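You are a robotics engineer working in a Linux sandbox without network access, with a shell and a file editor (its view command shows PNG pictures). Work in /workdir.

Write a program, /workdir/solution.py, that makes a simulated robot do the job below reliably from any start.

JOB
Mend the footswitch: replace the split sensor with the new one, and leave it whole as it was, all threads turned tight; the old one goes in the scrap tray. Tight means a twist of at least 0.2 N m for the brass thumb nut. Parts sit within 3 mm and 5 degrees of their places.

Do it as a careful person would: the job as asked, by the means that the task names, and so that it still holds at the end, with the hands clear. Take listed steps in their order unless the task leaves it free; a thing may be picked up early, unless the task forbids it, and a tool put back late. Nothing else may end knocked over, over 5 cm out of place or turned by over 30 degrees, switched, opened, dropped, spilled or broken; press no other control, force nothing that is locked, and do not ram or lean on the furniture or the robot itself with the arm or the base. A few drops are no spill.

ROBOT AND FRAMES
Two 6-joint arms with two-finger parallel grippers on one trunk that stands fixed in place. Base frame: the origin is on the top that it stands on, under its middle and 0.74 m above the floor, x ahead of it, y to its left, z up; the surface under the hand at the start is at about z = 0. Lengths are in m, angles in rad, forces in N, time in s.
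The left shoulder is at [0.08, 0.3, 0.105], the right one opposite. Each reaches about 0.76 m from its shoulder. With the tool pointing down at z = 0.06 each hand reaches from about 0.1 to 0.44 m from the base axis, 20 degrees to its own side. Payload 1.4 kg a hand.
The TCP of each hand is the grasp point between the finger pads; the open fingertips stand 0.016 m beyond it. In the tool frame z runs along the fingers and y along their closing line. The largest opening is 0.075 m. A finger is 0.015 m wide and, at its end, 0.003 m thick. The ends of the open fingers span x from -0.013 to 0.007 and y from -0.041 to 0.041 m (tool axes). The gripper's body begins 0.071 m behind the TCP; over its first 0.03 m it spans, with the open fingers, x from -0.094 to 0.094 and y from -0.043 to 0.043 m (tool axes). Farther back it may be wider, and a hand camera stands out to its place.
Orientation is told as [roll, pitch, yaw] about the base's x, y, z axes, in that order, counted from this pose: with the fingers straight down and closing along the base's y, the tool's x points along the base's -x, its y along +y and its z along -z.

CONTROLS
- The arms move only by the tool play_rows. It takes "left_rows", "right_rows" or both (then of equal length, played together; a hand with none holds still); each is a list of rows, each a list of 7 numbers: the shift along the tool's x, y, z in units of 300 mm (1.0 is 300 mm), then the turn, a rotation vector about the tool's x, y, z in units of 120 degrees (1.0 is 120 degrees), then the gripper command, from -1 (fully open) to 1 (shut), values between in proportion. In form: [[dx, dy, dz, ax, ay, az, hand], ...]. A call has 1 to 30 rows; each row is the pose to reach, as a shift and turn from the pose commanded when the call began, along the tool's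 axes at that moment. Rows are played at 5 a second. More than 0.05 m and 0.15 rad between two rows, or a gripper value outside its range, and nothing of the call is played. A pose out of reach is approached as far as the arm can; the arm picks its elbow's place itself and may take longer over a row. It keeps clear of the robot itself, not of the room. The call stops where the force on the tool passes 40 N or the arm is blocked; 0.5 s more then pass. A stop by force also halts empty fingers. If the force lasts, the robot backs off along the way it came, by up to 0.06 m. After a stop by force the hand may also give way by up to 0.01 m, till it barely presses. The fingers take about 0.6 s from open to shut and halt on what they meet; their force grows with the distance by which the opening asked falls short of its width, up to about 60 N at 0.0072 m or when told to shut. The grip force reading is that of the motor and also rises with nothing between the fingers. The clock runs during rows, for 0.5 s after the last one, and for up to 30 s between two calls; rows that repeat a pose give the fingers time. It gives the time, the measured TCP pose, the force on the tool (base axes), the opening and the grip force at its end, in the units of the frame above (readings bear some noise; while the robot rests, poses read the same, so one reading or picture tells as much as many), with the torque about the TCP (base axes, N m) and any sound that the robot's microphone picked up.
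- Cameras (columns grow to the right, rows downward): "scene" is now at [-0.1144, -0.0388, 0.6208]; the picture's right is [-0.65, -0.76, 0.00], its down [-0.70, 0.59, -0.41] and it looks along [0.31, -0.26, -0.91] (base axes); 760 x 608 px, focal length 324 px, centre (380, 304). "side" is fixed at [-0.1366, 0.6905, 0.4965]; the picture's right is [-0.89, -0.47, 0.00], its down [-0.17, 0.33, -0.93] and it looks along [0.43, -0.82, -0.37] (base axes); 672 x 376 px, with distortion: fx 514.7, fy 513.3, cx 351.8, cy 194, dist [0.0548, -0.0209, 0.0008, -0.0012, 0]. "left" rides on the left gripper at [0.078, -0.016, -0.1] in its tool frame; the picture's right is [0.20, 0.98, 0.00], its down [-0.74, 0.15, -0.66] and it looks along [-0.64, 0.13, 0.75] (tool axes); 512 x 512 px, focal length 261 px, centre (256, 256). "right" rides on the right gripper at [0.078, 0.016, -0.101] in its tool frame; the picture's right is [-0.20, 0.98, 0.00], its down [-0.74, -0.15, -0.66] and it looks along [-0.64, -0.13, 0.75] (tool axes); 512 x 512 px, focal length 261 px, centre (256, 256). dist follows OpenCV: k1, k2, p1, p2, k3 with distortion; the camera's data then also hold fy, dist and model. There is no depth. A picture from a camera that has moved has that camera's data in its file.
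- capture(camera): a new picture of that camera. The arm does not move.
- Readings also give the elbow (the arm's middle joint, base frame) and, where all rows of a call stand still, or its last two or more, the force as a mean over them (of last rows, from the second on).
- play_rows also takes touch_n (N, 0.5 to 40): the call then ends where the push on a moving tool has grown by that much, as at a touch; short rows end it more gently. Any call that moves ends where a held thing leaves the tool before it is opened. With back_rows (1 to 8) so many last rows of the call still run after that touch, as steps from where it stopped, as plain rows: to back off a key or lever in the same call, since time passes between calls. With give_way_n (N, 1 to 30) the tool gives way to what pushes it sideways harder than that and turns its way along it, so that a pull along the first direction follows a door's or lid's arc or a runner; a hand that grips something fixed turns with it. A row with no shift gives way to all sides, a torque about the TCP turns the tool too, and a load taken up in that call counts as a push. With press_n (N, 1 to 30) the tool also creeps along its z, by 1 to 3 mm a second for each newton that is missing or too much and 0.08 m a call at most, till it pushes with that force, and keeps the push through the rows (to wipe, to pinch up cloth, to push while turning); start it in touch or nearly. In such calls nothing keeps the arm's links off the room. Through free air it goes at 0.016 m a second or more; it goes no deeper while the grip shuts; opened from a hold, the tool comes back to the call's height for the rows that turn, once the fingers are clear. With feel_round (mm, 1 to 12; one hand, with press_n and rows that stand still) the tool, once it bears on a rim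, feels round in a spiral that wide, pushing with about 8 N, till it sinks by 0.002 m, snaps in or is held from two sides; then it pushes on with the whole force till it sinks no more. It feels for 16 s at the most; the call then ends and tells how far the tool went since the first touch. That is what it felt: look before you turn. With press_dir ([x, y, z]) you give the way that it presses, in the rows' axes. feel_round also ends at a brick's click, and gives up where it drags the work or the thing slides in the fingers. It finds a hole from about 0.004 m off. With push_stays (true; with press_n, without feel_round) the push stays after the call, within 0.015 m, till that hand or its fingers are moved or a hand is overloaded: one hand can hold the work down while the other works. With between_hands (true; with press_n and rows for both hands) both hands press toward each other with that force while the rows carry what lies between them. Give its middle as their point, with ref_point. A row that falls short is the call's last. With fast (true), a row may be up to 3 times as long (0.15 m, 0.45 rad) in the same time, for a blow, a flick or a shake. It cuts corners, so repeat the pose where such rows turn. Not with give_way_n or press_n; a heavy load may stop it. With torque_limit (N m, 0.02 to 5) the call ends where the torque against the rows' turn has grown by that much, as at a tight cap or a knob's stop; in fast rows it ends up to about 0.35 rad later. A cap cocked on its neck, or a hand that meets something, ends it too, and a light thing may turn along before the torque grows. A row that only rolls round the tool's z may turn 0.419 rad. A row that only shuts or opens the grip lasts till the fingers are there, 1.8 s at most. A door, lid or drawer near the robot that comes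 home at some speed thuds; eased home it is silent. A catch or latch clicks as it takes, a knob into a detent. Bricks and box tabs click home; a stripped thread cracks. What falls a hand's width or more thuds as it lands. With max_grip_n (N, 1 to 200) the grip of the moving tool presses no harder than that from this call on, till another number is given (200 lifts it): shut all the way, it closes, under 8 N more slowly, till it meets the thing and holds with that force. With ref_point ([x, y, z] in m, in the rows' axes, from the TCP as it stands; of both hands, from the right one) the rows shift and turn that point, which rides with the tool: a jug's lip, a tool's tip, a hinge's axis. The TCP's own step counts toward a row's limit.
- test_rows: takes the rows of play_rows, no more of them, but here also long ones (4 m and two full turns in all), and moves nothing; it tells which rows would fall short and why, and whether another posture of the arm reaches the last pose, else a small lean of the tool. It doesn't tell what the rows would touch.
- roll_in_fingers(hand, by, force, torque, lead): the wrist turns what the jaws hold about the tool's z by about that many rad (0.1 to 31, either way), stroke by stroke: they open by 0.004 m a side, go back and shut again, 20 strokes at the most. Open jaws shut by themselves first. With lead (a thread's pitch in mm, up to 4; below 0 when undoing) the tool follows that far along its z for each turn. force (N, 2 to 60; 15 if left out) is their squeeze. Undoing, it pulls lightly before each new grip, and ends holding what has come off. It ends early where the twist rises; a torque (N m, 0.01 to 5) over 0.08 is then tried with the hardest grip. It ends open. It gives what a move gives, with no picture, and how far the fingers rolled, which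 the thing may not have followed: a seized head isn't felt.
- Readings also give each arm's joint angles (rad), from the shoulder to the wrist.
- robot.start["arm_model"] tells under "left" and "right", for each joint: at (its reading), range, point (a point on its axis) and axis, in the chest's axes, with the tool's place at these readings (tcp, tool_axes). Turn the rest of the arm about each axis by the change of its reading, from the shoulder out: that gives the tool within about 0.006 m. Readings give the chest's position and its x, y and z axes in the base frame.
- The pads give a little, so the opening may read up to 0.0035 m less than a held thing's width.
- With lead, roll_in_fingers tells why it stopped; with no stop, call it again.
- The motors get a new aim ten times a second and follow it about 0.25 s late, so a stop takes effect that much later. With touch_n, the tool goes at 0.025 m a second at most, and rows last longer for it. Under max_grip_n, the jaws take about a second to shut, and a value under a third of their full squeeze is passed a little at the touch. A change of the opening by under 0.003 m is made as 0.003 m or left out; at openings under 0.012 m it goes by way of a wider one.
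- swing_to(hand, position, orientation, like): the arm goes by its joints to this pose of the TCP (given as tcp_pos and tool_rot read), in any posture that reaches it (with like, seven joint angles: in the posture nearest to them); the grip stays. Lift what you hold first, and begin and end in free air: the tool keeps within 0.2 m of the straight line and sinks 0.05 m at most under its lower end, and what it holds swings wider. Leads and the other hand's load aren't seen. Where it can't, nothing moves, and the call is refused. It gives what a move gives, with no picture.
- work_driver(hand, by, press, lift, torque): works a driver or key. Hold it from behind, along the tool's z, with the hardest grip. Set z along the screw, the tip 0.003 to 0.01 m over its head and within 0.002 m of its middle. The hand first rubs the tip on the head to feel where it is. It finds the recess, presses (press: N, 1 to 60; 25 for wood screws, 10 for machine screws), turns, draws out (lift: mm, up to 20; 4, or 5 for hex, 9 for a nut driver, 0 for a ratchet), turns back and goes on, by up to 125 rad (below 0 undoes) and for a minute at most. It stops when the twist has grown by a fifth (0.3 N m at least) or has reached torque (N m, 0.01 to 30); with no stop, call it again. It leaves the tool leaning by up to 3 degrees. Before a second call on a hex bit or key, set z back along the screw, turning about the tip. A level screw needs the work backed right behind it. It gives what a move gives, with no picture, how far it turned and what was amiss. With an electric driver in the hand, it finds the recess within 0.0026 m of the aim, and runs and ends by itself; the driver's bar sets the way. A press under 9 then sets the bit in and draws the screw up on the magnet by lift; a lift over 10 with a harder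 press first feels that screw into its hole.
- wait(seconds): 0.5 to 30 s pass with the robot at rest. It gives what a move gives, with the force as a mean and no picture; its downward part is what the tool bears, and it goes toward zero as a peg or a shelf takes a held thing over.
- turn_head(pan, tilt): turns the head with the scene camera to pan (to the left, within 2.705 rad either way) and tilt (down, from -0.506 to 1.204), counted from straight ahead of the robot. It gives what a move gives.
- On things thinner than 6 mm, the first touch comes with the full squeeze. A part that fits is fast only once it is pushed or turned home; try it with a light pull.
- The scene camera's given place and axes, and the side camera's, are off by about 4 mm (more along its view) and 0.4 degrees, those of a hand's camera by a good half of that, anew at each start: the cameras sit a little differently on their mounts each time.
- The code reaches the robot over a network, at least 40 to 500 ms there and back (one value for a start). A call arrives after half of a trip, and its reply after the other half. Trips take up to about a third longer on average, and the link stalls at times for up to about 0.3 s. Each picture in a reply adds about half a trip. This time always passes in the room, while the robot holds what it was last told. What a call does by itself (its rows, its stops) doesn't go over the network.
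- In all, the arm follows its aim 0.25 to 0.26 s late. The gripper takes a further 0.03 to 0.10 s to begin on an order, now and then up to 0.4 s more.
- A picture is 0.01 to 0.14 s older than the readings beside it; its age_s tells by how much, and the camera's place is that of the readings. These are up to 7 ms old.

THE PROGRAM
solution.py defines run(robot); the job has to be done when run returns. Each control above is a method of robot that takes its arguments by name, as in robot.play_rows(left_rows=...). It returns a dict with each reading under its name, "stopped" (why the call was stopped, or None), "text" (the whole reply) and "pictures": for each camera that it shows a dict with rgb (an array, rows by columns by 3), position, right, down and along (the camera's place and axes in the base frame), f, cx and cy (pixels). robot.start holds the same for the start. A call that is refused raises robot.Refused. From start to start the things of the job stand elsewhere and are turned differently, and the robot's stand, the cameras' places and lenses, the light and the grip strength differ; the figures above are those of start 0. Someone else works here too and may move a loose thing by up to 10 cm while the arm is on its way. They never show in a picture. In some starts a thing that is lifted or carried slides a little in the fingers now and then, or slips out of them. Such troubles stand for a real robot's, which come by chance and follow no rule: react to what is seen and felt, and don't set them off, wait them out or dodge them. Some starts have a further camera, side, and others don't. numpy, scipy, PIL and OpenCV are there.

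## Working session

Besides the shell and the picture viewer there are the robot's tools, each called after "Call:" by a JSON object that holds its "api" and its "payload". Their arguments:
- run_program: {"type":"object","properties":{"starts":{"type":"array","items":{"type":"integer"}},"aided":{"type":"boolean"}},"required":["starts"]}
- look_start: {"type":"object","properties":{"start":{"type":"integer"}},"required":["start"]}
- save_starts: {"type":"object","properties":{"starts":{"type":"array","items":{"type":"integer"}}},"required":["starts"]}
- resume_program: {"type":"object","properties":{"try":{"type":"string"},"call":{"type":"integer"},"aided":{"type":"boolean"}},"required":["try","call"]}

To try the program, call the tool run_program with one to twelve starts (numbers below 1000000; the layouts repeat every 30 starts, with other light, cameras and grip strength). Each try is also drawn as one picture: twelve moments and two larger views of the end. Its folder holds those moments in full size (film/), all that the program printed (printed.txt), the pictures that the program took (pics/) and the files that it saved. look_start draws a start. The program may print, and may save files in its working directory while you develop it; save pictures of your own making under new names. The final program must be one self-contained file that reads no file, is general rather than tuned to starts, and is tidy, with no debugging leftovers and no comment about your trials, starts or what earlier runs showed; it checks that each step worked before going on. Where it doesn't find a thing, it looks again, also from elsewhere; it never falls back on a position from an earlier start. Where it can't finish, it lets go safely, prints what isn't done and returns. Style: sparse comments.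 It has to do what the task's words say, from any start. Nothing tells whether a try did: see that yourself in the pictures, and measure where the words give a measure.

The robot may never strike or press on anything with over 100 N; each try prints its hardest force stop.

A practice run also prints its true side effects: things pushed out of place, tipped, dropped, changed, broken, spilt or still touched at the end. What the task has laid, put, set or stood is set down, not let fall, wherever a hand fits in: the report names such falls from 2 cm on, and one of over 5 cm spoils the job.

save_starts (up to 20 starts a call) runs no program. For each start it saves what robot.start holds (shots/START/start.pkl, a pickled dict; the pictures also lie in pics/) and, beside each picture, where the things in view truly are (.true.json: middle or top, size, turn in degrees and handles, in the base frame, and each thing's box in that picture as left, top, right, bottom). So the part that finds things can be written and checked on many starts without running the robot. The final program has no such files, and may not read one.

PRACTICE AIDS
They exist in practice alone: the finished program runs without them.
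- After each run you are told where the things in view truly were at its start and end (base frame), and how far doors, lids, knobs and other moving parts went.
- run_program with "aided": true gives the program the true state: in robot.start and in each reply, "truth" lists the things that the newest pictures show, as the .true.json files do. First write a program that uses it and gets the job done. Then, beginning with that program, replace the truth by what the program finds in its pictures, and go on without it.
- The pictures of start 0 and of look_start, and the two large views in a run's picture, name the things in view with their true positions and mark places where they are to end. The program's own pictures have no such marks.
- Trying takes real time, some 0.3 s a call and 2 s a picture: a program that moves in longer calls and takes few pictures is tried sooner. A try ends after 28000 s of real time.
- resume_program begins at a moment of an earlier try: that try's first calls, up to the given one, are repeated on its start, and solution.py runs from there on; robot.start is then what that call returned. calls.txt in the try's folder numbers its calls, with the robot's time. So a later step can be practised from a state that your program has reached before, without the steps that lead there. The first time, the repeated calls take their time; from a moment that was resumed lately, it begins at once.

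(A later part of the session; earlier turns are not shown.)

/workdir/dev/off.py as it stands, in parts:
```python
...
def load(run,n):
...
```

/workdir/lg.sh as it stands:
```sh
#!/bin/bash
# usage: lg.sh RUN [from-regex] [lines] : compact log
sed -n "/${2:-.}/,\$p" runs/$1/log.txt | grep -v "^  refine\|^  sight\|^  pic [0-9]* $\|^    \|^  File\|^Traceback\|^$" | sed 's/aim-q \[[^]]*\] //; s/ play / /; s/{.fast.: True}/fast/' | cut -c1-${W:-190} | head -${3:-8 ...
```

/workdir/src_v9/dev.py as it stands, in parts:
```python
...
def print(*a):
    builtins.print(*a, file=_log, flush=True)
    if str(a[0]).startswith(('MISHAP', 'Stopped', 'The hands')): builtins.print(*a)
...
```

Call:
{"api": "run_program", "payload": {"starts": [131,108,129,138,104,160], "aided": true}}

```text
start 131: the program ran to its end; ended at 779 s after 410 calls; force stops 0; side effects: none; picture: runs/037_start131/film.png
truly, at the start (base frame, m): sensor middle [0.224, 0.315, 0.008], turned 4.0 degrees; red pressure bar middle [0.207, 0.06, 0.037], turned -90.0 degrees; brass thumb nut middle [0.207, 0.157, 0.039], turned -90.0 degrees; brass thumb nut middle [0.207, -0.037, 0.039], turned -90.0 degrees; split sensor middle [0.207, 0.06, 0.019], turned -90.0 degrees; scrap tray top [0.204, -0.206, 0.004], turned -97.0 degrees; teal t-shirt middle [0.48, 0.184, 0.046], its own corners (two of the hem, then the upper outer ends) [[0.579, 0.141, 0.002], [0.547, 0.16, 0.002], [0.577, 0.223, 0.031], [0.576, 0.21, 0.004]], the middle of its top edge [0.422, 0.205, 0.079], 13% lying open; scrap tray middle [0.204, -0.206, 0.014], turned -97.0 degrees; footswitch leaflet middle [0.423, -0.142, 0.133], turned -88.0 degrees; blue lead middle [0.294, -0.545, 0.003]; blue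 jack plug middle [0.167, -0.523, 0.007], turned 94.0 degrees; green lead middle [0.294, 0.57, 0.003]; blue jack plug middle [0.167, -0.567, 0.007], turned -94.0 degrees; sensor mount middle [0.207, 0.06, 0.022], turned -90.0 degrees; green jack plug middle [0.167, 0.548, 0.007], turned -101.0 degrees; empty drink can middle [0.002, -0.12, 0.058], turned -15.0 degrees
truly, at the end (base frame, m): sensor middle [0.207, 0.061, 0.019], turned -90.0 degrees; red pressure bar middle [0.206, 0.06, 0.037], turned -90.0 degrees; brass thumb nut middle [0.206, 0.157, 0.039], turned -61.0 degrees; brass thumb nut middle [0.207, -0.037, 0.039], turned 121.0 degrees; split sensor middle [0.218, -0.22, 0.012], turned -88.0 degrees; scrap tray top [0.204, -0.206, 0.004], turned -97.0 degrees; scrap tray middle [0.204, -0.206, 0.014], turned -97.0 degrees; blue lead middle [0.294, -0.545, 0.003]; blue jack plug middle [0.167, -0.523, 0.007], turned 94.0 degrees; green lead middle [0.294, 0.57, 0.003]; footswitch leaflet middle [0.423, -0.142, 0.133], turned -88.0 degrees; blue jack plug middle [0.167, -0.567, 0.007], turned -94.0 degrees; yellow lead middle [0.294, 0.64, 0.003]; teal t-shirt middle [0.48, 0.184, 0.046], its own corners (two of the hem, then the upper outer ends) [[0.579, 0.141, 0.002], [0.547, 0.16, 0.002], [0.577, 0.223, 0.031], [0.576, 0.21, 0.004]], the middle of its top edge [0.422, 0.205, 0.079], 13% lying open; sensor mount middle [0.206, 0.06, 0.022], turned -90.0 degrees; empty drink can middle [0.002, -0.12, 0.058], turned -15.0 degrees
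MISHAP the left nut slipped out
MISHAP the split sensor slipped out
MISHAP the new sensor slipped out
MISHAP the bar slipped out

start 108: the program ran to its end; ended at 409 s after 188 calls; force stops 0; side effects: none; picture: runs/037_start108/film.png
truly, at the start (base frame, m): sensor middle [0.249, 0.412, 0.008], turned 37.0 degrees; red pressure bar middle [0.207, 0.06, 0.037], turned -90.0 degrees; brass thumb nut middle [0.207, 0.157, 0.039], turned -90.0 degrees; brass thumb nut middle [0.207, -0.037, 0.039], turned -90.0 degrees; split sensor middle [0.207, 0.06, 0.019], turned -90.0 degrees; scrap tray top [0.204, -0.195, 0.004], turned -88.0 degrees; footswitch leaflet middle [0.433, -0.245, 0.133], turned -75.0 degrees; teal t-shirt middle [0.48, 0.184, 0.046], its own corners (two of the hem, then the upper outer ends) [[0.579, 0.141, 0.002], [0.547, 0.16, 0.002], [0.577, 0.223, 0.031], [0.576, 0.21, 0.004]], the middle of its top edge [0.422, 0.205, 0.079], 13% lying open; scrap tray middle [0.204, -0.195, 0.014], turned -88.0 degrees; blue lead middle [0.294, -0.545, 0.003]; blue jack plug middle [0.167, -0.523, 0.007], turned 94.0 degrees; green lead middle [0.294, 0.57, 0.003]; sensor mount middle [0.207, 0.06, 0.022], turned -90.0 degrees; blue jack plug middle [0.167, -0.567, 0.007], turned -94.0 degrees; green jack plug middle [0.167, 0.548, 0.007], turned -101.0 degrees; empty drink can middle [0.002, -0.12, 0.058], turned -15.0 degrees
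truly, at the end (base frame, m): sensor middle [0.349, 0.101, 0.008], turned -90.0 degrees; red pressure bar middle [0.291, 0.102, 0.01], turned -90.0 degrees; brass thumb nut middle [0.243, 0.172, 0.018], turned -22.0 degrees; brass thumb nut middle [0.242, -0.048, 0.018], turned -115.0 degrees; split sensor middle [0.204, -0.198, 0.012], turned -86.0 degrees; scrap tray top [0.204, -0.195, 0.004], turned -88.0 degrees; footswitch leaflet middle [0.433, -0.245, 0.133], turned -75.0 degrees; blue jack plug middle [0.167, -0.523, 0.007], turned 94.0 degrees; blue lead middle [0.294, -0.545, 0.003]; scrap tray middle [0.204, -0.195, 0.014], turned -88.0 degrees; green lead middle [0.294, 0.57, 0.003]; green jack plug middle [0.167, 0.548, 0.007], turned -101.0 degrees; blue jack plug middle [0.167, -0.567, 0.007], turned -94.0 degrees; teal t-shirt middle [0.48, 0.184, 0.046], its own corners (two of the hem, then the upper outer ends) [[0.579, 0.141, 0.002], [0.547, 0.16, 0.002], [0.577, 0.223, 0.031], [0.576, 0.21, 0.004]], the middle of its top edge [0.422, 0.205, 0.079], 13% lying open; green jack plug middle [0.167, 0.592, 0.007], turned -111.0 degrees; yellow jack plug middle [0.167, 0.618, 0.007], turned -114.0 degrees
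MISHAP the split sensor slipped out
MISHAP the new sensor slipped out
Stopped: there is no room to turn the new sensor over. Not done: fit the new sensor; put back the bar; put back and tighten the left nut; put back and tighten the right nut.

start 129: the program ran to its end; ended at 797 s after 384 calls; force stops 0; side effects: none; picture: runs/037_start129/film.png
truly, at the start (base frame, m): sensor middle [0.262, -0.104, 0.008], turned -94.0 degrees; red pressure bar middle [0.257, -0.34, 0.037], turned -90.0 degrees; brass thumb nut middle [0.257, -0.243, 0.039], turned -90.0 degrees; brass thumb nut middle [0.257, -0.437, 0.039], turned -90.0 degrees; split sensor middle [0.257, -0.34, 0.019], turned -90.0 degrees; scrap tray top [0.213, -0.596, 0.004], turned -80.0 degrees; red lead middle [0.344, 0.31, 0.003]; yellow lead middle [0.344, 0.24, 0.003]; teal t-shirt middle [0.53, -0.216, 0.046], its own corners (two of the hem, then the upper outer ends) [[0.629, -0.259, 0.002], [0.597, -0.24, 0.002], [0.627, -0.177, 0.031], [0.626, -0.19, 0.004]], the middle of its top edge [0.472, -0.195, 0.079], 13% lying open; green lead middle [0.344, 0.17, 0.003]; sensor mount middle [0.257, -0.34, 0.022], turned -90.0 degrees; red jack plug middle [0.217, 0.288, 0.007], turned -95.0 degrees; yellow jack plug middle [0.217, 0.262, 0.007], turned -96.0 degrees; red jack plug middle [0.217, 0.332, 0.007], turned -95.0 degrees; yellow jack plug middle [0.217, 0.218, 0.007], turned -114.0 degrees; green jack plug middle [0.217, 0.192, 0.007], turned -111.0 degrees
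truly, at the end (base frame, m): sensor middle [0.256, -0.34, 0.019], turned -90.0 degrees; red pressure bar middle [0.256, -0.341, 0.037], turned -90.0 degrees; brass thumb nut middle [0.256, -0.243, 0.039], turned -114.0 degrees; brass thumb nut middle [0.257, -0.437, 0.039], turned -129.0 degrees; split sensor middle [0.212, -0.599, 0.012], turned -78.0 degrees; scrap tray top [0.213, -0.596, 0.004], turned -80.0 degrees; sensor mount middle [0.256, -0.34, 0.022], turned -90.0 degrees; red lead middle [0.344, 0.31, 0.003]; yellow lead middle [0.344, 0.24, 0.003]; green lead middle [0.344, 0.17, 0.003]; red jack plug middle [0.217, 0.288, 0.007], turned -95.0 degrees; yellow jack plug middle [0.217, 0.262, 0.007], turned -96.0 degrees; red jack plug middle [0.217, 0.332, 0.007], turned -95.0 degrees; yellow jack plug middle [0.217, 0.218, 0.007], turned -114.0 degrees; green jack plug middle [0.217, 0.192, 0.007], turned -111.0 degrees; green jack plug middle [0.217, 0.148, 0.007], turned -101.0 degrees
MISHAP the split sensor slipped out
MISHAP the fingers missed the split sensor
MISHAP the new sensor slipped out

start 138: the program ran to its end; ended at 758 s after 444 calls; force stops 0; side effects: none; picture: runs/037_start138/film.png
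truly, at the start (base frame, m): sensor middle [0.249, 0.412, 0.008], turned 37.0 degrees; red pressure bar middle [0.207, 0.06, 0.037], turned -90.0 degrees; brass thumb nut middle [0.207, 0.157, 0.039], turned -90.0 degrees; brass thumb nut middle [0.207, -0.037, 0.039], turned -90.0 degrees; split sensor middle [0.207, 0.06, 0.019], turned -90.0 degrees; scrap tray top [0.204, -0.195, 0.004], turned -88.0 degrees; footswitch leaflet middle [0.433, -0.245, 0.133], turned -75.0 degrees; teal t-shirt middle [0.48, 0.184, 0.046], its own corners (two of the hem, then the upper outer ends) [[0.579, 0.141, 0.002], [0.547, 0.16, 0.002], [0.577, 0.223, 0.031], [0.576, 0.21, 0.004]], the middle of its top edge [0.422, 0.205, 0.079], 13% lying open; scrap tray middle [0.204, -0.195, 0.014], turned -88.0 degrees; blue lead middle [0.294, -0.545, 0.003]; blue jack plug middle [0.167, -0.523, 0.007], turned 94.0 degrees; green lead middle [0.294, 0.57, 0.003]; sensor mount middle [0.207, 0.06, 0.022], turned -90.0 degrees; blue jack plug middle [0.167, -0.567, 0.007], turned -94.0 degrees; empty drink can middle [0.002, -0.12, 0.058], turned -15.0 degrees; green jack plug middle [0.167, 0.548, 0.007], turned -101.0 degrees
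truly, at the end (base frame, m): sensor middle [0.206, 0.061, 0.019], turned -90.0 degrees; red pressure bar middle [0.205, 0.061, 0.037], turned -90.0 degrees; brass thumb nut middle [0.206, 0.157, 0.039], turned -63.0 degrees; brass thumb nut middle [0.206, -0.037, 0.039], turned -140.0 degrees; split sensor middle [0.204, -0.2, 0.012], turned -90.0 degrees; scrap tray top [0.204, -0.195, 0.004], turned -88.0 degrees; footswitch leaflet middle [0.438, -0.255, 0.133], turned -76.0 degrees; blue jack plug middle [0.167, -0.523, 0.007], turned 94.0 degrees; blue lead middle [0.294, -0.545, 0.003]; scrap tray middle [0.204, -0.195, 0.014], turned -88.0 degrees; green lead middle [0.294, 0.57, 0.003]; green jack plug middle [0.167, 0.548, 0.007], turned -101.0 degrees; blue jack plug middle [0.167, -0.567, 0.007], turned -94.0 degrees; green jack plug middle [0.167, 0.592, 0.007], turned -111.0 degrees; teal t-shirt middle [0.481, 0.184, 0.046], its own corners (two of the hem, then the upper outer ends) [[0.579, 0.141, 0.002], [0.547, 0.16, 0.002], [0.577, 0.223, 0.031], [0.576, 0.21, 0.004]], the middle of its top edge [0.422, 0.205, 0.079], 13% lying open; yellow jack plug middle [0.167, 0.618, 0.007], turned -114.0 degrees
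MISHAP the split sensor slipped out
MISHAP the new sensor slipped out

start 104: the program ran to its end; ended at 334 s after 178 calls; force stops 0; side effects: none; picture: runs/037_start104/film.png
truly, at the start (base frame, m): sensor middle [0.252, -0.057, 0.008], turned -97.0 degrees; red pressure bar middle [0.257, -0.29, 0.037], turned -90.0 degrees; brass thumb nut middle [0.257, -0.193, 0.039], turned -90.0 degrees; brass thumb nut middle [0.257, -0.387, 0.039], turned -90.0 degrees; split sensor middle [0.257, -0.29, 0.019], turned -90.0 degrees; scrap tray top [0.259, -0.574, 0.004], turned -91.0 degrees; yellow lead middle [0.344, 0.29, 0.003]; red lead middle [0.344, 0.36, 0.003]; green lead middle [0.344, 0.22, 0.003]; sensor mount middle [0.257, -0.29, 0.022], turned -90.0 degrees; teal t-shirt middle [0.53, -0.166, 0.046], its own corners (two of the hem, then the upper outer ends) [[0.629, -0.209, 0.002], [0.597, -0.19, 0.002], [0.627, -0.127, 0.031], [0.626, -0.14, 0.004]], the middle of its top edge [0.472, -0.145, 0.079], 13% lying open; yellow jack plug middle [0.217, 0.312, 0.007], turned -96.0 degrees; yellow jack plug middle [0.217, 0.268, 0.007], turned -114.0 degrees; red jack plug middle [0.217, 0.338, 0.007], turned -95.0 degrees; green jack plug middle [0.217, 0.242, 0.007], turned -111.0 degrees; red jack plug middle [0.217, 0.382, 0.007], turned -95.0 degrees
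truly, at the end (base frame, m): sensor middle [0.39, -0.247, 0.01], turned 90.0 degrees; red pressure bar middle [0.338, -0.248, 0.01], turned -90.0 degrees; brass thumb nut middle [0.292, -0.18, 0.018], turned -125.0 degrees; brass thumb nut middle [0.292, -0.399, 0.018], turned -113.0 degrees; split sensor middle [0.258, -0.569, 0.014], turned -90.0 degrees; scrap tray top [0.26, -0.571, 0.004], turned -91.0 degrees; yellow lead middle [0.344, 0.29, 0.003]; sensor mount middle [0.256, -0.29, 0.022], turned -90.0 degrees; red lead middle [0.344, 0.36, 0.003]; green lead middle [0.344, 0.22, 0.003]; yellow jack plug middle [0.217, 0.312, 0.007], turned -96.0 degrees; yellow jack plug middle [0.217, 0.268, 0.007], turned -114.0 degrees; red jack plug middle [0.217, 0.338, 0.007], turned -95.0 degrees; green jack plug middle [0.217, 0.242, 0.007], turned -111.0 degrees; red jack plug middle [0.217, 0.382, 0.007], turned -95.0 degrees; green jack plug middle [0.217, 0.198, 0.007], turned -101.0 degrees
MISHAP the split sensor slipped out
MISHAP the new sensor slipped out
Stopped: there is no room to turn the new sensor over. Not done: fit the new sensor; put back the bar; put back and tighten the left nut; put back and tighten the right nut.

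start 160: the program ran to its end; ended at 535 s after 255 calls; force stops 0; side effects: none; picture: runs/037_start160/film.png
truly, at the start (base frame, m): sensor middle [0.25, 0.032, 0.008], turned -33.0 degrees; red pressure bar middle [0.257, -0.29, 0.037], turned -90.0 degrees; brass thumb nut middle [0.257, -0.193, 0.039], turned -90.0 degrees; brass thumb nut middle [0.257, -0.387, 0.039], turned -90.0 degrees; split sensor middle [0.257, -0.29, 0.019], turned -90.0 degrees; scrap tray top [0.227, -0.577, 0.004], turned -77.0 degrees; yellow lead middle [0.344, 0.29, 0.003]; red lead middle [0.344, 0.36, 0.003]; green lead middle [0.344, 0.22, 0.003]; sensor mount middle [0.257, -0.29, 0.022], turned -90.0 degrees; teal t-shirt middle [0.53, -0.166, 0.046], its own corners (two of the hem, then the upper outer ends) [[0.629, -0.209, 0.002], [0.597, -0.19, 0.002], [0.627, -0.127, 0.031], [0.626, -0.14, 0.004]], the middle of its top edge [0.472, -0.145, 0.079], 13% lying open; yellow jack plug middle [0.217, 0.312, 0.007], turned -96.0 degrees; yellow jack plug middle [0.217, 0.268, 0.007], turned -114.0 degrees; red jack plug middle [0.217, 0.338, 0.007], turned -95.0 degrees; green jack plug middle [0.217, 0.242, 0.007], turned -111.0 degrees; red jack plug middle [0.217, 0.382, 0.007], turned -95.0 degrees
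truly, at the end (base frame, m): sensor middle [0.25, 0.032, 0.008], turned -33.0 degrees; red pressure bar middle [0.338, -0.249, 0.01], turned -90.0 degrees; brass thumb nut middle [0.291, -0.18, 0.018], turned -138.0 degrees; brass thumb nut middle [0.289, -0.399, 0.018], turned -80.0 degrees; split sensor middle [0.233, -0.344, 0.021], turned -91.0 degrees; scrap tray top [0.227, -0.577, 0.004], turned -77.0 degrees; yellow lead middle [0.344, 0.29, 0.003]; red lead middle [0.344, 0.36, 0.003]; sensor mount middle [0.256, -0.29, 0.022], turned -90.0 degrees; green lead middle [0.344, 0.22, 0.003]; yellow jack plug middle [0.217, 0.312, 0.007], turned -96.0 degrees; yellow jack plug middle [0.217, 0.268, 0.007], turned -114.0 degrees; red jack plug middle [0.217, 0.338, 0.007], turned -95.0 degrees; green jack plug middle [0.217, 0.242, 0.007], turned -111.0 degrees; red jack plug middle [0.217, 0.382, 0.007], turned -95.0 degrees; green jack plug middle [0.217, 0.198, 0.007], turned -101.0 degrees
MISHAP the split sensor slipped out
MISHAP the split sensor does not come free
MISHAP the split sensor does not come free
MISHAP the split sensor does not come free
MISHAP the split sensor does not come free
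MISHAP the split sensor does not come free
MISHAP the split sensor does not come free
MISHAP the split sensor does not come free
MISHAP the split sensor does not come free
MISHAP the split sensor does not come free
MISHAP the split sensor does not come free
MISHAP the split sensor does not come free
Stopped: the split sensor does not come free. Not done: scrap the split sensor; fit the new sensor; put back the bar; put back and tighten the left nut; put back and tighten the right nut.
```

```bash
cd /workdir && ./lg.sh 037_start160 "^DROP" 50 | grep -v "^  spot\|^<run" | cut -c1-150; echo; ./lg.sh 037_start104 "^DROP new" 40 | grep -v "^  spot\|^<run" | cut -c1-150;  echo; ./lg.sh 037_start108 "^DROP new" 40 | grep -v "^  spot\|^<run" | cut -c1-150
```

```text
DROP split sensor [-5.3 -87.3 50.6|-0.2 -0.7 4.1]
  233s r 4  [-12.3 -113.8 67.0|0.2 -0.2 -84.8] w27.7 F [-0.4, 1.6, -1.0] M -0.02 G 0.1  
MISHAP the split sensor slipped out
ening, pace=0.03 if apart(self.where(), T) > 0.008 else 0.015)
  234s r 1  [-11.6 -115.1 67.0|0.1 -0.0 -84.9] w40.7 F [0.3, 1.5, -0.8] M 0.0 G 0.1  
  235s r 2  [-11.9 -114.6 78.2|-0.0 0.2 -85.0] w40.7 F [0.5, 0.5, -1.4] M -0.01 G 0.1  
  236s r 1  [-12.2 -114.0 88.4|0.1 0.0 -84.3] w43.7 F [-1.0, 0.2, -0.8] M 0.0 G 0.0  
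  pic 32 split sensor [0.228, -0.343, 0.021] yaw -94.0 tilt 90 z [0.011, 0.031]
  split [-28.2 -44.9 21.9|-4.7 -85.4 0.6] 0.66
  242s r 3  [-28.5 -45.6 90.0|-0.1 -0.1 -94.2] w43.7 F [1.5, -2.3, 1.2] M 0.05 G 0.1  
  pic 33 split sensor [0.228, -0.343, 0.021] yaw -94.0 tilt 90 z [0.011, 0.031]
  split [-28.8 -53.8 19.0|-33.3 -88.1 29.1] 0.64
  249s r 3  [-28.3 -53.4 48.3|-0.1 -0.9 -94.3] w43.7 F [0.5, 0.7, 1.2] M 0.03 G 0.2  
  pic 34 split sensor [0.228, -0.343, 0.021] yaw -94.0 tilt 90 z [0.011, 0.031]
  split [-28.6 -54.7 20.7|-7.7 -87.1 3.6] 0.76
  256s r 2  [-29.1 -54.7 31.9|-0.4 -0.4 -94.0] w43.7 F [0.3, 0.6, 0.5] M 0.0 G 0.0  
  261s r 1  [-21.3 -55.7 31.1|1.8 -0.3 -93.4] w19.4 F [1.9, 1.1, 0.0] M 0.17 G 21.3  
  pic 35 split sensor [0.235, -0.344, 0.021] yaw -93.0 tilt 90 z [0.011, 0.031]
  held [0.0 -0.5 -1.2|0.1 0.0 0.0] 0.19 [-19.5 -55.3 13.1|-0.4 -2.1 -3.2]
  263s r 3  [-19.9 -54.4 32.3|2.3 -0.2 -92.3] w19.4 F [0.0, -0.1, -9.8] M 0.15 G 21.8  
  264s r 2  [-19.4 -56.4 31.7|2.5 -0.2 -92.8] w19.4 F [1.2, 1.1, 2.0] M 0.16 G 21.3  
  265s r 1  [-20.3 -56.2 30.6|2.2 -0.3 -93.2] w33.1 F [1.1, -0.4, 0.5] M 0.02 G 0.1  
MISHAP the split sensor does not come free
ast):
  266s r 1  [-21.1 -56.0 30.0|2.0 -0.2 -93.4] w38.4 F [0.6, 0.6, 0.3] M -0.02 G 0.0  
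  268s r 5  [-22.5 -55.7 78.6|1.8 -0.2 -93.1] w38.4 F [-0.2, 0.4, -1.4] M 0.01 G 0.0  
  269s r 1  [-20.3 -54.7 90.7|2.5 -0.1 -92.8] w44.1 F [0.8, -1.2, -0.4] M -0.03 G 0.1  
  pic 36 split sensor [0.234, -0.344, 0.021] yaw -92.0 tilt 90 z [0.011, 0.031]
  split [-23.0 -54.4 20.8|15.6 -87.6 -17.9] 0.57
  278s r 3  [-23.4 -54.6 50.1|-0.2 0.7 -91.9] w44.1 F [-0.5, -0.7, 2.0] M 0.01 G 0.1  
  pic 37 split sensor [0.234, -0.344, 0.021] yaw -92.0 tilt 90 z [0.011, 0.031]
  split [-22.7 -54.5 21.0|1.1 -87.8 -3.1] 0.7
  287s r 2  [-22.6 -54.2 32.4|0.1 0.5 -91.7] w44.1 F [0.0, -0.2, 1.6] M 0.01 G 0.0  

DROP new sensor [-2.2 119.2 49.5|1.0 -0.0 -3.3]
  286s r 5  [-1.0 90.1 68.3|-0.1 -0.7 87.4] w28.6 F [1.4, 1.7, 0.0] M -0.02 G 0.0  
MISHAP the new sensor slipped out
opening, pace=0.03 if apart(self.where(), T) > 0.008 else 0.015)
  287s r 1  [-1.1 90.0 68.3|0.1 -1.0 87.3] w41.6 F [1.0, 2.2, 0.2] M -0.03 G 0.3  
  288s r 1  [-2.1 89.8 79.2|0.1 -0.8 87.4] w41.6 F [0.7, 0.6, -1.8] M 0.0 G 0.1  
  289s r 1  [-2.0 66.6 88.0|-0.2 -0.1 87.3] w44.5 F [1.2, 1.0, 0.4] M -0.04 G 0.1  
  pic 42 sensor [0.237, -0.132, 0.018] yaw -101.0 tilt 91 z [0.0, 0.036]; split sensor [0.258, -0.569, 0.014] yaw -90.0 tilt 90 z [0.004, 0.024]
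  gold [2.16 0.  ]
  split [-17.9 166.7 20.2|55.8 75.3 -135.5] 0.5
  gold [0. 0.]
  299s r 4  [-20.5 169.9 89.6|-0.1 11.9 79.8] w44.5 F [-1.2, -0.9, -2.0] M 0.03 G 0.0  
  pic 43 sensor [0.237, -0.132, 0.018] yaw -101.0 tilt 91 z [0.0, 0.036]; split sensor [0.258, -0.569, 0.014] yaw -90.0 tilt 90 z [0.004, 0.024]
  gold [3.63 3.3 ]
  301s r 2  [-20.4 159.8 77.2|-0.0 1.7 79.6] w44.5 F [0.4, 2.2, 1.1] M 0.0 G 0.0  
  302s r 3  [-21.9 158.2 46.9|0.1 2.0 79.6] w44.5 F [0.0, -0.6, 1.4] M 0.0 G 0.0  
  pic 44 sensor [0.237, -0.132, 0.018] yaw -101.0 tilt 91 z [0.0, 0.036]; split sensor [0.258, -0.569, 0.014] yaw -90.0 tilt 90 z [0.004, 0.024]
  gold [0.   1.81]
  split [-17.7 160.1 17.2|-85.2 83.2 -96.4] 0.72
  gold [0. 5.]
  309s r 3  [-18.9 161.8 86.6|0.1 7.0 78.8] w44.5 F [-0.4, -0.5, -1.0] M -0.02 G 0.1  
  pic 45 sensor [0.237, -0.132, 0.018] yaw -101.0 tilt 91 z [0.0, 0.036]; split sensor [0.258, -0.569, 0.014] yaw -90.0 tilt 90 z [0.004, 0.024]
  gold [3.92 3.2 ]
  311s r 3  [-19.3 159.0 44.5|0.2 1.8 79.6] w44.5 F [0.2, 1.7, -0.5] M 0.0 G 0.1  
  pic 46 sensor [0.237, -0.132, 0.018] yaw -101.0 tilt 91 z [0.0, 0.036]; split sensor [0.258, -0.569, 0.014] yaw -90.0 tilt 90 z [0.004, 0.024]
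  gold [3.43 5.1 ]
  312s r 3  [-20.4 159.0 27.1|0.4 3.1 79.5] w44.5 F [-0.8, -1.2, 0.2] M -0.02 G 0.1  
  313s r 1  [-20.5 159.9 27.1|0.2 3.2 80.0] w15.6 F [0.3, -0.9, 0.7] M 0.03 G 6.7  
  314s r 1  [-20.4 159.9 27.1|0.2 3.2 79.9] w14.8 F [-0.1, -0.8, 1.4] M -0.02 G 32.6  
  315s r 2  [-20.0 159.3 32.7|0.4 3.6 79.8] w14.8 F [0.3, 0.4, -1.7] M 0.0 G 32.1  
  317s r 6  [-22.2 160.2 67.7|0.2 3.3 80.5] w14.8 F [0.7, 0.8, -1.1] M -0.01 G 32.3  
  pic 47 sensor [0.234, -0.13, 0.058] yaw -100.0 tilt 91 z [0.04, 0.076]; split sensor [0.258, -0.569, 0.014] yaw -90.0 tilt 90 z [0.004, 0.024]
  held [0.1 1.8 1.4|2.0 0.0 0.4] 0.64 [-21.2 161.4 47.1|1.2 -0.1 170.0]

DROP new sensor [6.9 54.2 48.3|-0.1 -0.6 19.4]
  354s l 17  [2.7 38.2 70.2|0.1 0.4 -77.2] w27.7 F [1.0, 0.6, 0.8] M 0.05 G 0.0  
MISHAP the new sensor slipped out
opening, pace=0.03 if apart(self.where(), T) > 0.008 else 0.015)
  355s l 1  [2.4 38.1 70.2|0.1 0.4 -77.3] w40.7 F [0.1, 0.8, -0.5] M 0.03 G 0.1  
  356s l 1  [1.9 38.3 78.4|0.1 0.7 -77.2] w40.7 F [-0.2, -0.2, -1.4] M -0.02 G 0.2  
  358s r 1  [50.3 -428.5 125.5|0.1 0.1 -18.9] w37.6 F [0.0, 0.5, 0.1] M 0.02 G 0.1  
  359s l 1  [2.7 37.9 87.3|0.0 0.4 -76.5] w43.8 F [0.4, -0.1, -0.3] M -0.03 G 0.0  
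  pic 46 sensor [0.177, 0.119, 0.023] yaw -47.0 tilt 147 z [0.011, 0.035]
  gold [0. 0.]
  split [-28.7 57.5 20.9|0.2 -33.3 42.7] 0.68
  gold [0. 0.]
  367s l 5  [-29.9 56.6 90.5|-0.2 0.5 -47.2] w43.8 F [1.3, -1.5, 1.0] M 0.0 G 0.0  
  pic 47 sensor [0.177, 0.119, 0.023] yaw -47.0 tilt 147 z [0.011, 0.035]
  gold [0. 0.]
  split [-29.1 59.0 22.6|-0.3 -30.2 43.0] 0.93
  gold [0. 0.]
  378s l 3  [-29.5 58.7 53.0|0.0 -0.0 -47.5] w43.8 F [0.4, -0.3, 1.6] M 0.01 G 0.1  
  pic 48 sensor [0.177, 0.119, 0.023] yaw -47.0 tilt 147 z [0.011, 0.035]
  gold [0. 0.]
  split [-29.2 59.0 23.0|-0.2 -29.9 42.9] 0.86
  gold [0. 0.]
  386s l 2  [-30.7 59.3 35.3|-0.1 0.1 -47.4] w43.8 F [0.6, 0.9, 2.9] M 0.0 G 0.1  
  388s l 1  [-29.5 60.8 35.3|0.4 0.1 -47.5] w22.9 F [0.2, -0.5, 3.0] M 0.02 G 44.5  
  389s l 1  [-29.5 60.8 35.3|0.4 0.1 -47.5] w22.9 F [0.8, 0.6, 3.5] M -0.03 G 45.0  
  390s l 3  [-28.3 62.3 41.4|0.7 0.2 -47.5] w22.9 F [-0.9, -0.9, -1.4] M -0.02 G 44.2  
  392s l 4  [-31.4 60.9 67.7|0.6 0.2 -47.7] w22.9 F [-0.6, 0.1, -1.9] M -0.02 G 44.7  
  pic 49 sensor [0.176, 0.12, 0.056] yaw -48.0 tilt 142 z [0.043, 0.069]
  held [0.8 1.0 -2.9|-0.4 -0.5 0.1] 0.42 [-31.0 59.5 50.5|0.6 -0.1 42.2]
Stopped: there is no room to turn the new sensor over. Not done: fit the new sensor; put back the bar; put back and tighten the left nut; put back and
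  pic 50 sensor [0.177, 0.12, 0.056] yaw -48.0 tilt 142 z [0.043, 0.069]
  held [0.9 1.0 -2.9|-0.4 -0.5 0.1] 0.43 [-31.0 59.4 50.5|0.6 -0.0 42.2]
  396s l 7  [135.6 40.2 65.2|0.4 -0.7 -89.7] w22.9 F [-3.1, 2.1, -2.3] M 0.07 G 44.8  
  pic 51 sensor [0.342, 0.097, 0.056] yaw -90.0 tilt 142 z [0.042, 0.07]
  held [0.9 0.9 -2.9|-0.4 -0.5 0.1] 0.4 [134.5 37.3 49.9|-0.3 -0.1 -0.1]
```

```bash
cd /workdir && python3 - <<'E'
import pickle,glob
last=None
for f in sorted(glob.glob('runs/037_start138/k*.pkl')):
    k=pickle.load(open(f,'rb'))
    for t in k['truth'] or []:
        if 'leaflet' in t['name']:
            if t['centre']!=last: print(f,k['time'],t)
            last=t['centre']
E
./lg.sh 037_start138 "checkpoint baroff" 150 | grep -v "^  spot\|^<run\|^  held" | cut -c1-150 | head -90
```

```text
runs/037_start138/k000.pkl 10.3 {'name': 'footswitch leaflet', 'centre': [0.433, -0.245, 0.133], 'size': [0.42, 0.193, 0.265], 'yaw': -75.0, 'tilt': 0, 'foot_top_z': [0.0, 0.265]}
runs/037_start138/k061.pkl 420.6 {'name': 'footswitch leaflet', 'centre': [0.434, -0.248, 0.133], 'size': [0.42, 0.193, 0.265], 'yaw': -76.0, 'tilt': 0, 'foot_top_z': [0.0, 0.265]}
runs/037_start138/k062.pkl 428.4 {'name': 'footswitch leaflet', 'centre': [0.438, -0.255, 0.133], 'size': [0.42, 0.193, 0.265], 'yaw': -76.0, 'tilt': 0, 'foot_top_z': [0.0, 0.265]}
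=== checkpoint baroff call 104 sim 220.7 real 414
  225s l 16  [73.1 305.5 124.9|0.4 0.1 17.1] w24.5 F [-1.8, -0.3, -1.1] M -0.02 G 0.1  
  226s r 3  [63.4 -422.1 125.7|-0.2 -0.1 -17.1] w74.9 F [0.2, 0.8, 0.2] M -0.02 G 0.0  
  229s r 13  [-22.2 -51.3 123.9|0.5 -0.1 68.0] w74.9 F [-1.4, -2.8, -1.3] M -0.01 G 0.0  
eye [ 2.95  1.29  2.35 -1.5   0.5   0.13] 126 146
  233s r 9  [-22.1 -50.7 97.6|0.3 -0.0 119.6] w74.9 F [0.5, 3.0, -0.4] M -0.04 G 0.0  
  237s r 16  [-20.1 -52.0 98.4|-0.2 0.2 16.0] w74.9 F [-0.1, -0.2, -0.3] M 0.0 G 0.1  
  240s r 12  [0.3 0.2 90.1|-0.3 -0.2 90.2] w43.9 F [0.0, 0.0, -0.4] M -0.02 G 0.0  
  242s r 3  [-0.5 0.4 50.8|0.1 0.1 90.2] w43.9 F [0.6, 0.5, 0.6] M 0.0 G 0.1  
  244s r 2  [-1.6 0.3 31.7|-0.2 0.1 90.1] w43.9 F [1.8, 2.1, -0.1] M 0.0 G 0.1  
  245s r 1  [0.0 -0.2 30.3|-0.6 0.3 90.0] w18.4 F [-0.8, -1.9, 0.6] M 0.01 G 35.5  
  247s r 3  [0.1 0.6 36.5|-0.6 0.3 90.2] w18.4 F [0.6, 2.3, -1.3] M 0.05 G 35.1  
  248s r 5  [-0.4 1.1 65.9|-0.5 0.0 90.3] w18.4 F [0.6, 1.6, -1.1] M 0.03 G 36.0  
  pic 34 split sensor [0.206, 0.061, 0.054] yaw -90.0 tilt 0 z [0.046, 0.062]
DROP split sensor [-2.7 -115.9 50.5|0.7 0.1 1.8]
  250s r 5  [-3.4 -144.0 68.9|0.3 -0.2 92.4] w28.4 F [1.7, 2.4, 1.8] M 0.0 G 0.0  
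MISHAP the split sensor slipped out
ening, pace=0.03 if apart(self.where(), T) > 0.008 else 0.015)
  251s l 1  [73.4 305.6 125.2|0.1 0.2 17.3] w38.5 F [-0.5, -0.8, 1.0] M -0.02 G 0.0  
  252s r 1  [-2.3 -145.0 68.9|0.6 -0.1 92.3] w41.4 F [0.6, 2.1, 0.8] M 0.02 G 0.1  
  253s r 1  [-2.3 -146.1 80.3|0.8 0.2 92.3] w41.4 F [-0.9, 0.5, -0.8] M 0.01 G 0.0  
  254s r 1  [-3.3 -145.1 84.9|-0.1 -0.1 92.4] w44.6 F [1.4, 0.1, 0.0] M 0.01 G 0.1  
  pic 35 split sensor [0.172, -0.039, 0.029] yaw -76.0 tilt 173 z [0.011, 0.046]
  split [-7.1 -188.7 41.9|-11.9 0.7 -175.5] 0.18
  263s r 3  [-42.0 -107.0 93.7|0.1 -0.1 106.2] w44.6 F [0.6, -2.1, -1.0] M 0.02 G 0.0  
  pic 36 split sensor [0.172, -0.039, 0.029] yaw -76.0 tilt 173 z [0.011, 0.046]
  split [-35.6 -98.8 6.3|-86.4 -79.6 -78.4] 0.26
  276s r 1  [-40.7 -108.0 93.0|0.0 0.0 106.0] w44.6 F [0.2, 1.3, 0.7] M 0.03 G 0.0  
  pic 37 split sensor [0.172, -0.039, 0.029] yaw -76.0 tilt 173 z [0.011, 0.046]
  split [-2.8 -145.9 4.2|-2.4 -1.6 0.3] 0.2
  288s r 8  [-3.5 -144.8 113.6|0.0 0.0 54.3] w74.9 F [-0.6, -0.6, 0.4] M 0.0 G 0.0  
  pic 38 split sensor [0.172, -0.039, 0.029] yaw -76.0 tilt 173 z [0.011, 0.046]
  293s r 8  [-35.4 -103.8 91.2|0.2 0.4 106.1] w43.9 F [1.7, 0.9, 1.7] M -0.01 G 0.1  
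  pic 39 split sensor [0.172, -0.039, 0.029] yaw -76.0 tilt 173 z [0.011, 0.046]
  296s r 2  [-36.1 -100.5 65.7|-0.2 6.1 102.8] w43.9 F [-0.5, -1.6, -0.8] M 0.02 G 0.0  
  pic 40 split sensor [0.172, -0.039, 0.029] yaw -76.0 tilt 173 z [0.011, 0.046]
  split [-35.6 -98.1 28.8|-8.8 0.7 13.7] 0.83
  306s r 3  [-36.5 -97.0 99.1|-0.2 8.5 103.7] w43.9 F [-0.4, -0.4, 0.5] M -0.02 G 0.1  
  pic 41 split sensor [0.172, -0.039, 0.029] yaw -76.0 tilt 173 z [0.011, 0.046]
  309s r 3  [-34.4 -100.7 63.8|0.2 0.3 103.9] w43.9 F [0.1, 2.2, -1.2] M 0.0 G 0.0  
  pic 42 split sensor [0.172, -0.039, 0.029] yaw -76.0 tilt 173 z [0.011, 0.046]
  split [-31.3 -115.8 33.3|1.1 1.2 14.5] 0.62
  318s r 2  [-35.5 -103.0 76.7|0.1 0.8 104.4] w43.9 F [1.3, -1.0, -0.9] M 0.03 G 0.0  
  319s r 1  [-30.2 -116.8 101.1|0.0 -1.1 104.5] w43.9 F [0.3, -0.1, -1.2] M -0.04 G 0.0  
  pic 43 split sensor [0.172, -0.039, 0.029] yaw -76.0 tilt 173 z [0.011, 0.046]
  321s r 2  [-35.9 -101.5 78.2|-0.0 5.6 102.7] w43.9 F [0.8, -2.2, -0.6] M 0.04 G 0.0  
  322s r 1  [-35.1 -100.7 65.5|-0.1 5.5 102.7] w43.9 F [0.1, 0.6, 1.2] M 0.0 G 0.0  
  pic 44 split sensor [0.172, -0.039, 0.029] yaw -76.0 tilt 173 z [0.011, 0.046]
  split [-35.5 -98.1 28.3|-8.3 1.3 13.7] 0.82
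  329s r 3  [-36.5 -96.1 97.9|-0.2 8.2 104.2] w43.9 F [0.6, 0.9, 0.5] M 0.0 G 0.2  
  pic 45 split sensor [0.172, -0.039, 0.029] yaw -76.0 tilt 173 z [0.011, 0.046]
  split [-35.1 -99.1 27.9|7.3 -1.8 -166.2] 0.79
  338s r 3  [-35.5 -98.1 59.1|0.1 7.3 104.1] w43.9 F [-0.7, 0.9, 0.9] M -0.05 G 0.1  
  pic 46 split sensor [0.172, -0.039, 0.029] yaw -76.0 tilt 173 z [0.011, 0.046]
  split [-34.9 -99.2 26.9|5.9 -2.8 -166.3] 0.9
  346s r 3  [-35.5 -99.2 38.4|0.2 5.9 104.1] w43.9 F [0.1, 1.8, 0.4] M -0.04 G 0.0  
  348s r 1  [-35.6 -99.6 38.5|0.2 6.0 104.0] w18.7 F [0.4, 0.0, 1.1] M -0.01 G 33.1  
  pic 47 split sensor [0.172, -0.039, 0.029] yaw -76.0 tilt 173 z [0.011, 0.046]
  349s r 2  [-36.3 -99.8 44.3|0.3 6.2 104.0] w18.7 F [0.0, 1.8, -1.6] M 0.02 G 33.0  
  351s r 5  [-34.1 -99.5 72.9|0.2 6.0 104.0] w18.7 F [0.9, -0.8, -0.5] M -0.03 G 33.6  
  pic 48 split sensor [0.172, -0.039, 0.062] yaw -76.0 tilt 173 z [0.045, 0.08]
  353s r 6  [-4.1 -259.1 74.6|-0.2 0.4 94.2] w18.7 F [0.0, 1.2, -0.4] M -0.03 G 33.6  
  354s r 1  [-4.6 -260.4 67.5|-0.0 0.6 93.9] w18.7 F [0.3, 0.5, -0.1] M 0.0 G 33.0  
  pic 49 split sensor [0.204, -0.199, 0.059] yaw -86.0 tilt 178 z [0.048, 0.07]
  357s r 3  [-6.2 -261.4 30.2|0.5 0.7 89.9] w18.7 F [0.9, 1.1, -0.2] M 0.03 G 33.7  
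  358s r 1  [-4.7 -260.1 25.7|0.1 0.7 90.1] w18.7 F [0.7, -0.5, 0.4] M -0.02 G 33.4  
  359s r 1  [-5.0 -260.5 22.9|0.1 0.7 90.0] w18.7 F [0.1, 0.4, 3.7] M 0.04 G 33.6  
  360s r 1  [-4.4 -260.3 21.8|0.1 0.7 89.8] w32.8 F [-0.3, 0.0, 1.4] M -0.02 G 0.0  
  362s r 6  [-5.5 -260.0 79.8|0.1 0.5 89.8] w32.8 F [0.1, -0.9, -0.9] M 0.05 G 0.0  
  pic 50 split sensor [0.204, -0.2, 0.012] yaw -90.0 tilt 180 z [0.004, 0.02]
  split [-5.7 -260.0 11.5|-1.2 -2.8 0.1] 0.95
=== checkpoint scrap call 172 sim 361.5 real 694
  378s r 17  [48.9 -432.4 124.0|0.1 0.3 -18.4] w32.8 F [-2.1, 1.8, -1.8] M 0.03 G 0.1  
  379s l 3  [56.0 357.9 84.4|0.4 0.2 37.9] w44.6 F [0.3, -0.2, 1.3] M 0.01 G 0.1  
  pic 51 split sensor [0.204, -0.2, 0.012] yaw -90.0 tilt 180 z [0.004, 0.02]
  gold [4.05 4.17]
  382s l 1  [40.8 354.9 77.5|0.0 0.3 36.9] w44.6 F [2.4, 1.5, -0.1] M 0.04 G 0.1  
  383s l 3  [40.1 353.5 38.3|0.1 -0.1 36.5] w44.6 F [-0.3, 1.4, 1.4] M -0.03 G 0.1  
  pic 52 split sensor [0.204, -0.2, 0.012] yaw -90.0 tilt 180 z [0.004, 0.02]
  gold [5.59 5.98]
  385s l 3  [40.8 351.6 19.6|-0.2 0.0 36.4] w44.6 F [0.1, 0.6, 0.8] M 0.01 G 0.0  
  387s l 1  [40.6 351.4 18.8|-0.1 0.3 36.3] w18.7 F [-2.1, -1.1, 1.1] M 0.02 G 33.5  
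  pic 53 split sensor [0.204, -0.2, 0.012] yaw -90.0 tilt 180 z [0.004, 0.02]
  389s l 2  [39.6 350.6 26.4|-0.0 0.4 36.6] w18.7 F [1.0, 1.3, -1.4] M -0.01 G 33.2  
  391s l 7  [40.3 351.5 66.6|-0.1 0.5 36.3] w18.7 F [0.9, 1.2, -1.3] M 0.06 G 33.2  
  pic 54 sensor [0.249, 0.411, 0.055] yaw 36.0 tilt 0 z [0.047, 0.063]; split sensor [0.204, -0.2, 0.012] yaw -90.0 tilt 180 z [0.004, 0.02]
DROP new sensor [19.7 147.4 49.9|-0.3 -0.5 52.4]
```

```bash
cd /workdir && ./lg.sh 037_start138 "^DROP new" 150 | grep -v "^  spot\|^<run\|^  gold" | cut -c1-150 | head -70; cat dev/feas.py
```

```text
DROP new sensor [19.7 147.4 49.9|-0.3 -0.5 52.4]
  395s l 12  [13.3 132.0 68.5|0.2 0.4 -43.5] w28.4 F [1.1, -1.1, -0.2] M 0.03 G 0.1  
MISHAP the new sensor slipped out
opening, pace=0.03 if apart(self.where(), T) > 0.008 else 0.015)
  396s l 1  [13.3 131.7 68.5|0.2 0.4 -43.6] w41.8 F [-0.9, 0.7, -1.1] M 0.0 G 0.0  
  397s l 1  [12.9 131.8 79.5|0.1 0.4 -43.6] w41.8 F [-1.4, 1.6, -1.8] M 0.02 G 0.1  
  398s r 1  [49.9 -433.0 124.7|0.1 0.1 -18.6] w37.4 F [1.0, 0.3, 0.2] M -0.01 G 0.0  
  399s l 1  [14.1 129.4 87.8|-0.3 -0.1 -43.5] w44.6 F [-1.1, 1.3, -1.0] M -0.01 G 0.1  
  pic 55 sensor [0.226, 0.236, 0.011] yaw -26.0 tilt 2 z [0.0, 0.022]; split sensor [0.204, -0.2, 0.012] yaw -90.0 tilt 180 z [0.004, 0.02]
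  401s l 3  [41.4 164.2 83.9|0.2 0.4 -26.1] w44.6 F [-0.8, 0.6, 0.0] M -0.06 G 0.0  
  pic 56 sensor [0.226, 0.236, 0.011] yaw -26.0 tilt 2 z [0.0, 0.022]; split sensor [0.204, -0.2, 0.012] yaw -90.0 tilt 180 z [0.004, 0.02]
  403s l 3  [41.2 162.9 43.4|-0.0 -0.3 -26.6] w44.6 F [0.4, -0.2, 1.5] M 0.04 G 0.0  
  pic 57 sensor [0.226, 0.236, 0.011] yaw -26.0 tilt 2 z [0.0, 0.022]; split sensor [0.204, -0.2, 0.012] yaw -90.0 tilt 180 z [0.004, 0.02]
  404s l 1  [45.7 163.8 38.2|-0.1 0.2 -26.1] w44.6 F [-1.7, 0.2, -0.5] M 0.02 G 0.1  
  pic 58 sensor [0.226, 0.236, 0.011] yaw -26.0 tilt 2 z [0.0, 0.022]; split sensor [0.204, -0.2, 0.012] yaw -90.0 tilt 180 z [0.004, 0.02]
  split [22.1 175.1 10.2|-1.2 0.3 63.5] 0.75
  413s l 3  [43.5 164.0 22.6|-0.0 -1.2 -26.2] w44.6 F [1.1, -0.6, -0.8] M 0.0 G 0.1  
  414s l 1  [43.4 164.0 22.5|-0.0 -1.2 -26.2] w18.4 F [-0.7, -0.5, 0.1] M 0.02 G 36.2  
  pic 59 sensor [0.226, 0.236, 0.011] yaw -26.0 tilt 2 z [0.0, 0.022]; split sensor [0.204, -0.2, 0.012] yaw -90.0 tilt 180 z [0.004, 0.02]
  held [0.4 -24.5 -0.1|0.0 0.0 -0.4] 0.95 [21.9 174.2 2.1|-1.3 0.0 64.2]
  416s l 2  [43.1 163.7 29.1|0.1 -1.0 -26.3] w18.4 F [-0.3, 0.0, -2.6] M 0.0 G 36.7  
  418s l 7  [44.2 163.8 68.3|-0.3 -1.3 -26.1] w18.4 F [0.8, 0.8, -1.5] M -0.01 G 35.9  
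  pic 60 sensor [0.226, 0.235, 0.057] yaw -26.0 tilt 2 z [0.046, 0.068]; split sensor [0.204, -0.2, 0.012] yaw -90.0 tilt 180 z [0.004, 0.02]
  held [0.4 -24.7 -0.1|0.0 0.0 -0.4] 0.86 [21.6 174.1 48.2|-1.2 0.3 64.3]
  421s l 10  [135.3 16.4 67.7|0.1 -0.1 -90.2] w18.4 F [-2.1, 3.1, -0.8] M 0.03 G 35.7  
  pic 61 sensor [0.341, 0.105, 0.056] yaw -90.0 tilt 1 z [0.047, 0.064]; split sensor [0.204, -0.2, 0.012] yaw -90.0 tilt 180 z [0.004, 0.02]
  held [0.3 -24.8 -0.1|0.0 0.0 -0.3] 0.86 [134.3 42.2 46.0|0.4 -0.1 0.5]
  423s l 4  [135.9 15.1 27.6|-0.0 -0.3 -90.2] w18.4 F [-0.9, 0.2, 0.5] M 0.05 G 35.8  ['the left forearm leant on something, up to 6 N']
  423s l 1  [134.1 14.9 22.0|0.1 -0.0 -90.6] w18.4 F [-0.9, 1.1, 0.1] M -0.02 G 36.1  
  424s l 1  [135.5 16.0 18.9|-0.1 -0.0 -90.2] w18.4 F [-0.6, -0.2, 1.6] M 0.0 G 35.8  
  425s l 1  [135.6 16.0 18.8|-0.1 -0.0 -90.2] w33.5 F [-0.3, 0.4, 0.5] M -0.02 G 0.1  
  427s l 6  [134.3 16.9 77.6|-0.6 0.4 -90.5] w33.5 F [-1.6, 1.9, -0.9] M 0.02 G 0.1  
  428s l 1  [135.7 42.1 84.9|0.0 0.1 -89.8] w44.3 F [1.8, -1.1, 0.7] M 0.01 G 0.1  
  pic 62 split sensor [0.204, -0.2, 0.012] yaw -90.0 tilt 180 z [0.004, 0.02]
  430s l 4  [134.6 41.5 38.9|-0.3 -0.2 -90.1] w44.3 F [-0.3, -0.9, 1.5] M -0.04 G 0.0  
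  pic 63 split sensor [0.204, -0.2, 0.012] yaw -90.0 tilt 180 z [0.004, 0.02]
  432s l 2  [133.9 40.8 20.2|-0.0 0.2 -90.4] w44.3 F [-0.2, -0.3, 0.7] M -0.04 G 0.0  
  433s l 1  [133.9 41.0 19.2|-0.0 0.2 -90.6] w18.4 F [-0.3, 0.1, 0.9] M -0.01 G 35.0  
  pic 64 split sensor [0.204, -0.2, 0.012] yaw -90.0 tilt 180 z [0.004, 0.02]
  held [0.6 0.8 0.5|-0.2 0.0 0.0] 0.82 [134.1 40.6 -0.8|0.3 -0.0 -0.4]
  435s l 2  [133.8 43.9 23.0|-0.4 0.5 -90.2] w18.4 F [-1.3, 1.4, -1.4] M 0.02 G 35.0  
  437s l 7  [133.9 40.7 64.4|-0.4 0.4 -90.3] w18.4 F [0.3, 0.2, -2.1] M -0.03 G 35.4  
  pic 65 sensor [0.34, 0.102, 0.053] yaw -90.0 tilt 0 z [0.045, 0.061]; split sensor [0.204, -0.2, 0.012] yaw -90.0 tilt 180 z [0.004, 0.02]
  held [0.7 0.8 0.5|-0.2 0.0 0.0] 0.82 [132.5 40.4 44.0|0.6 0.5 -0.4]
  438s l 1  [133.9 40.8 67.0|-0.6 0.5 -90.3] w18.4 F [-0.1, 0.5, -1.5] M -0.03 G 35.8  
  440s l 5  [-1.7 -1.2 66.1|-0.4 -0.1 -90.1] w18.4 F [-0.4, -0.4, 0.1] M -0.05 G 35.7  
  pic 66 sensor [0.205, 0.061, 0.053] yaw -90.0 tilt 0 z [0.045, 0.061]; split sensor [0.204, -0.2, 0.012] yaw -90.0 tilt 180 z [0.004, 0.02]
  held [0.7 0.8 0.5|-0.2 0.0 0.0] 0.92 [-2.7 0.3 45.7|0.6 0.5 -0.1]
  441s l 3  [-0.5 1.3 42.6|-0.1 -0.4 -89.9] w18.4 F [-0.8, -0.2, 0.8] M -0.03 G 35.1  
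  pic 67 sensor [0.206, 0.06, 0.03] yaw -90.0 tilt 1 z [0.021, 0.039]; split sensor [0.204, -0.2, 0.012] yaw -90.0 tilt 180 z [0.004, 0.02]
  held [0.7 0.8 0.5|-0.2 0.0 0.0] 0.8 [-1.4 -0.5 22.9|-0.3 0.1 -0.0]
  miss 1.49
  443s l 1  [-0.2 1.8 40.9|-0.2 0.4 -90.0] w18.4 F [-0.8, 2.1, -1.9] M 0.0 G 35.1  
  pic 68 split sensor [0.204, -0.2, 0.012] yaw -90.0 tilt 180 z [0.004, 0.02]
  held [0.7 0.8 0.4|-0.2 0.0 -0.0] 0.85 [-0.6 0.9 21.0|0.5 0.2 -0.0]
  miss 1.04
  444s l 1  [-0.5 1.1 41.4|-0.3 0.2 -90.1] w18.4 F [-0.2, -0.5, -1.1] M 0.02 G 35.5  
  pic 69 split sensor [0.204, -0.2, 0.012] yaw -90.0 tilt 180 z [0.004, 0.02]
  held [0.7 0.8 0.4|-0.2 0.0 -0.0] 0.82 [-1.0 0.9 21.2|0.4 0.4 0.0]
  miss 1.32
  445s l 1  [0.5 -0.0 43.8|0.1 -0.6 -90.1] w18.4 F [0.1, -2.8, 0.5] M 0.04 G 35.0  
  pic 70 sensor [0.207, 0.06, 0.031] yaw -90.0 tilt 1 z [0.022, 0.04]; split sensor [0.204, -0.2, 0.012] yaw -90.0 tilt 180 z [0.004, 0.02]
  held [0.7 0.8 0.4|-0.2 0.0 -0.0] 0.9 [-0.3 -0.4 23.7|-0.3 -0.0 -0.0]
  miss 0.53
  447s l 4  [-0.2 0.8 31.7|-0.4 0.0 -89.9] w18.4 F [0.3, 0.6, -0.1] M -0.01 G 34.9  
  pic 71 split sensor [0.204, -0.2, 0.012] yaw -90.0 tilt 180 z [0.004, 0.02]
  held [0.7 0.8 0.4|-0.2 0.0 -0.0] 0.79 [-0.8 0.0 12.3|0.2 0.3 0.1]
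  448s l 1  [0.6 0.9 32.0|-0.1 0.0 -89.8] w18.4 F [0.1, -1.8, 4.6] M 0.01 G 35.1  
  pic 72 split sensor [0.204, -0.2, 0.012] yaw -90.0 tilt 180 z [0.004, 0.02]
  held [0.7 0.8 0.4|-0.2 0.0 -0.0] 0.82 [-0.6 0.1 12.2|0.2 0.2 0.1]
exec(open('dev/off.py').read()); exec(open('src/e_job.py').read())
def restore(path):
    at, head, arms, n = pickle.load(open(path, 'rb'))
    job = Job.__new__(Job); job.arms = []; job.head = head; job.axis = dict.fromkeys((*NUTS, BAR, NEW, OLD, TRAY), UP)
    job.at = {PARTS[k]: T for k, T in at.items()}
    for a in arms:
        arm = Arm.__new__(Arm); arm.__dict__.update(a); arm.things = job.at; arm.load = None; job.arms.append(arm)
    job.arm = job.arms[0]
    return job
```

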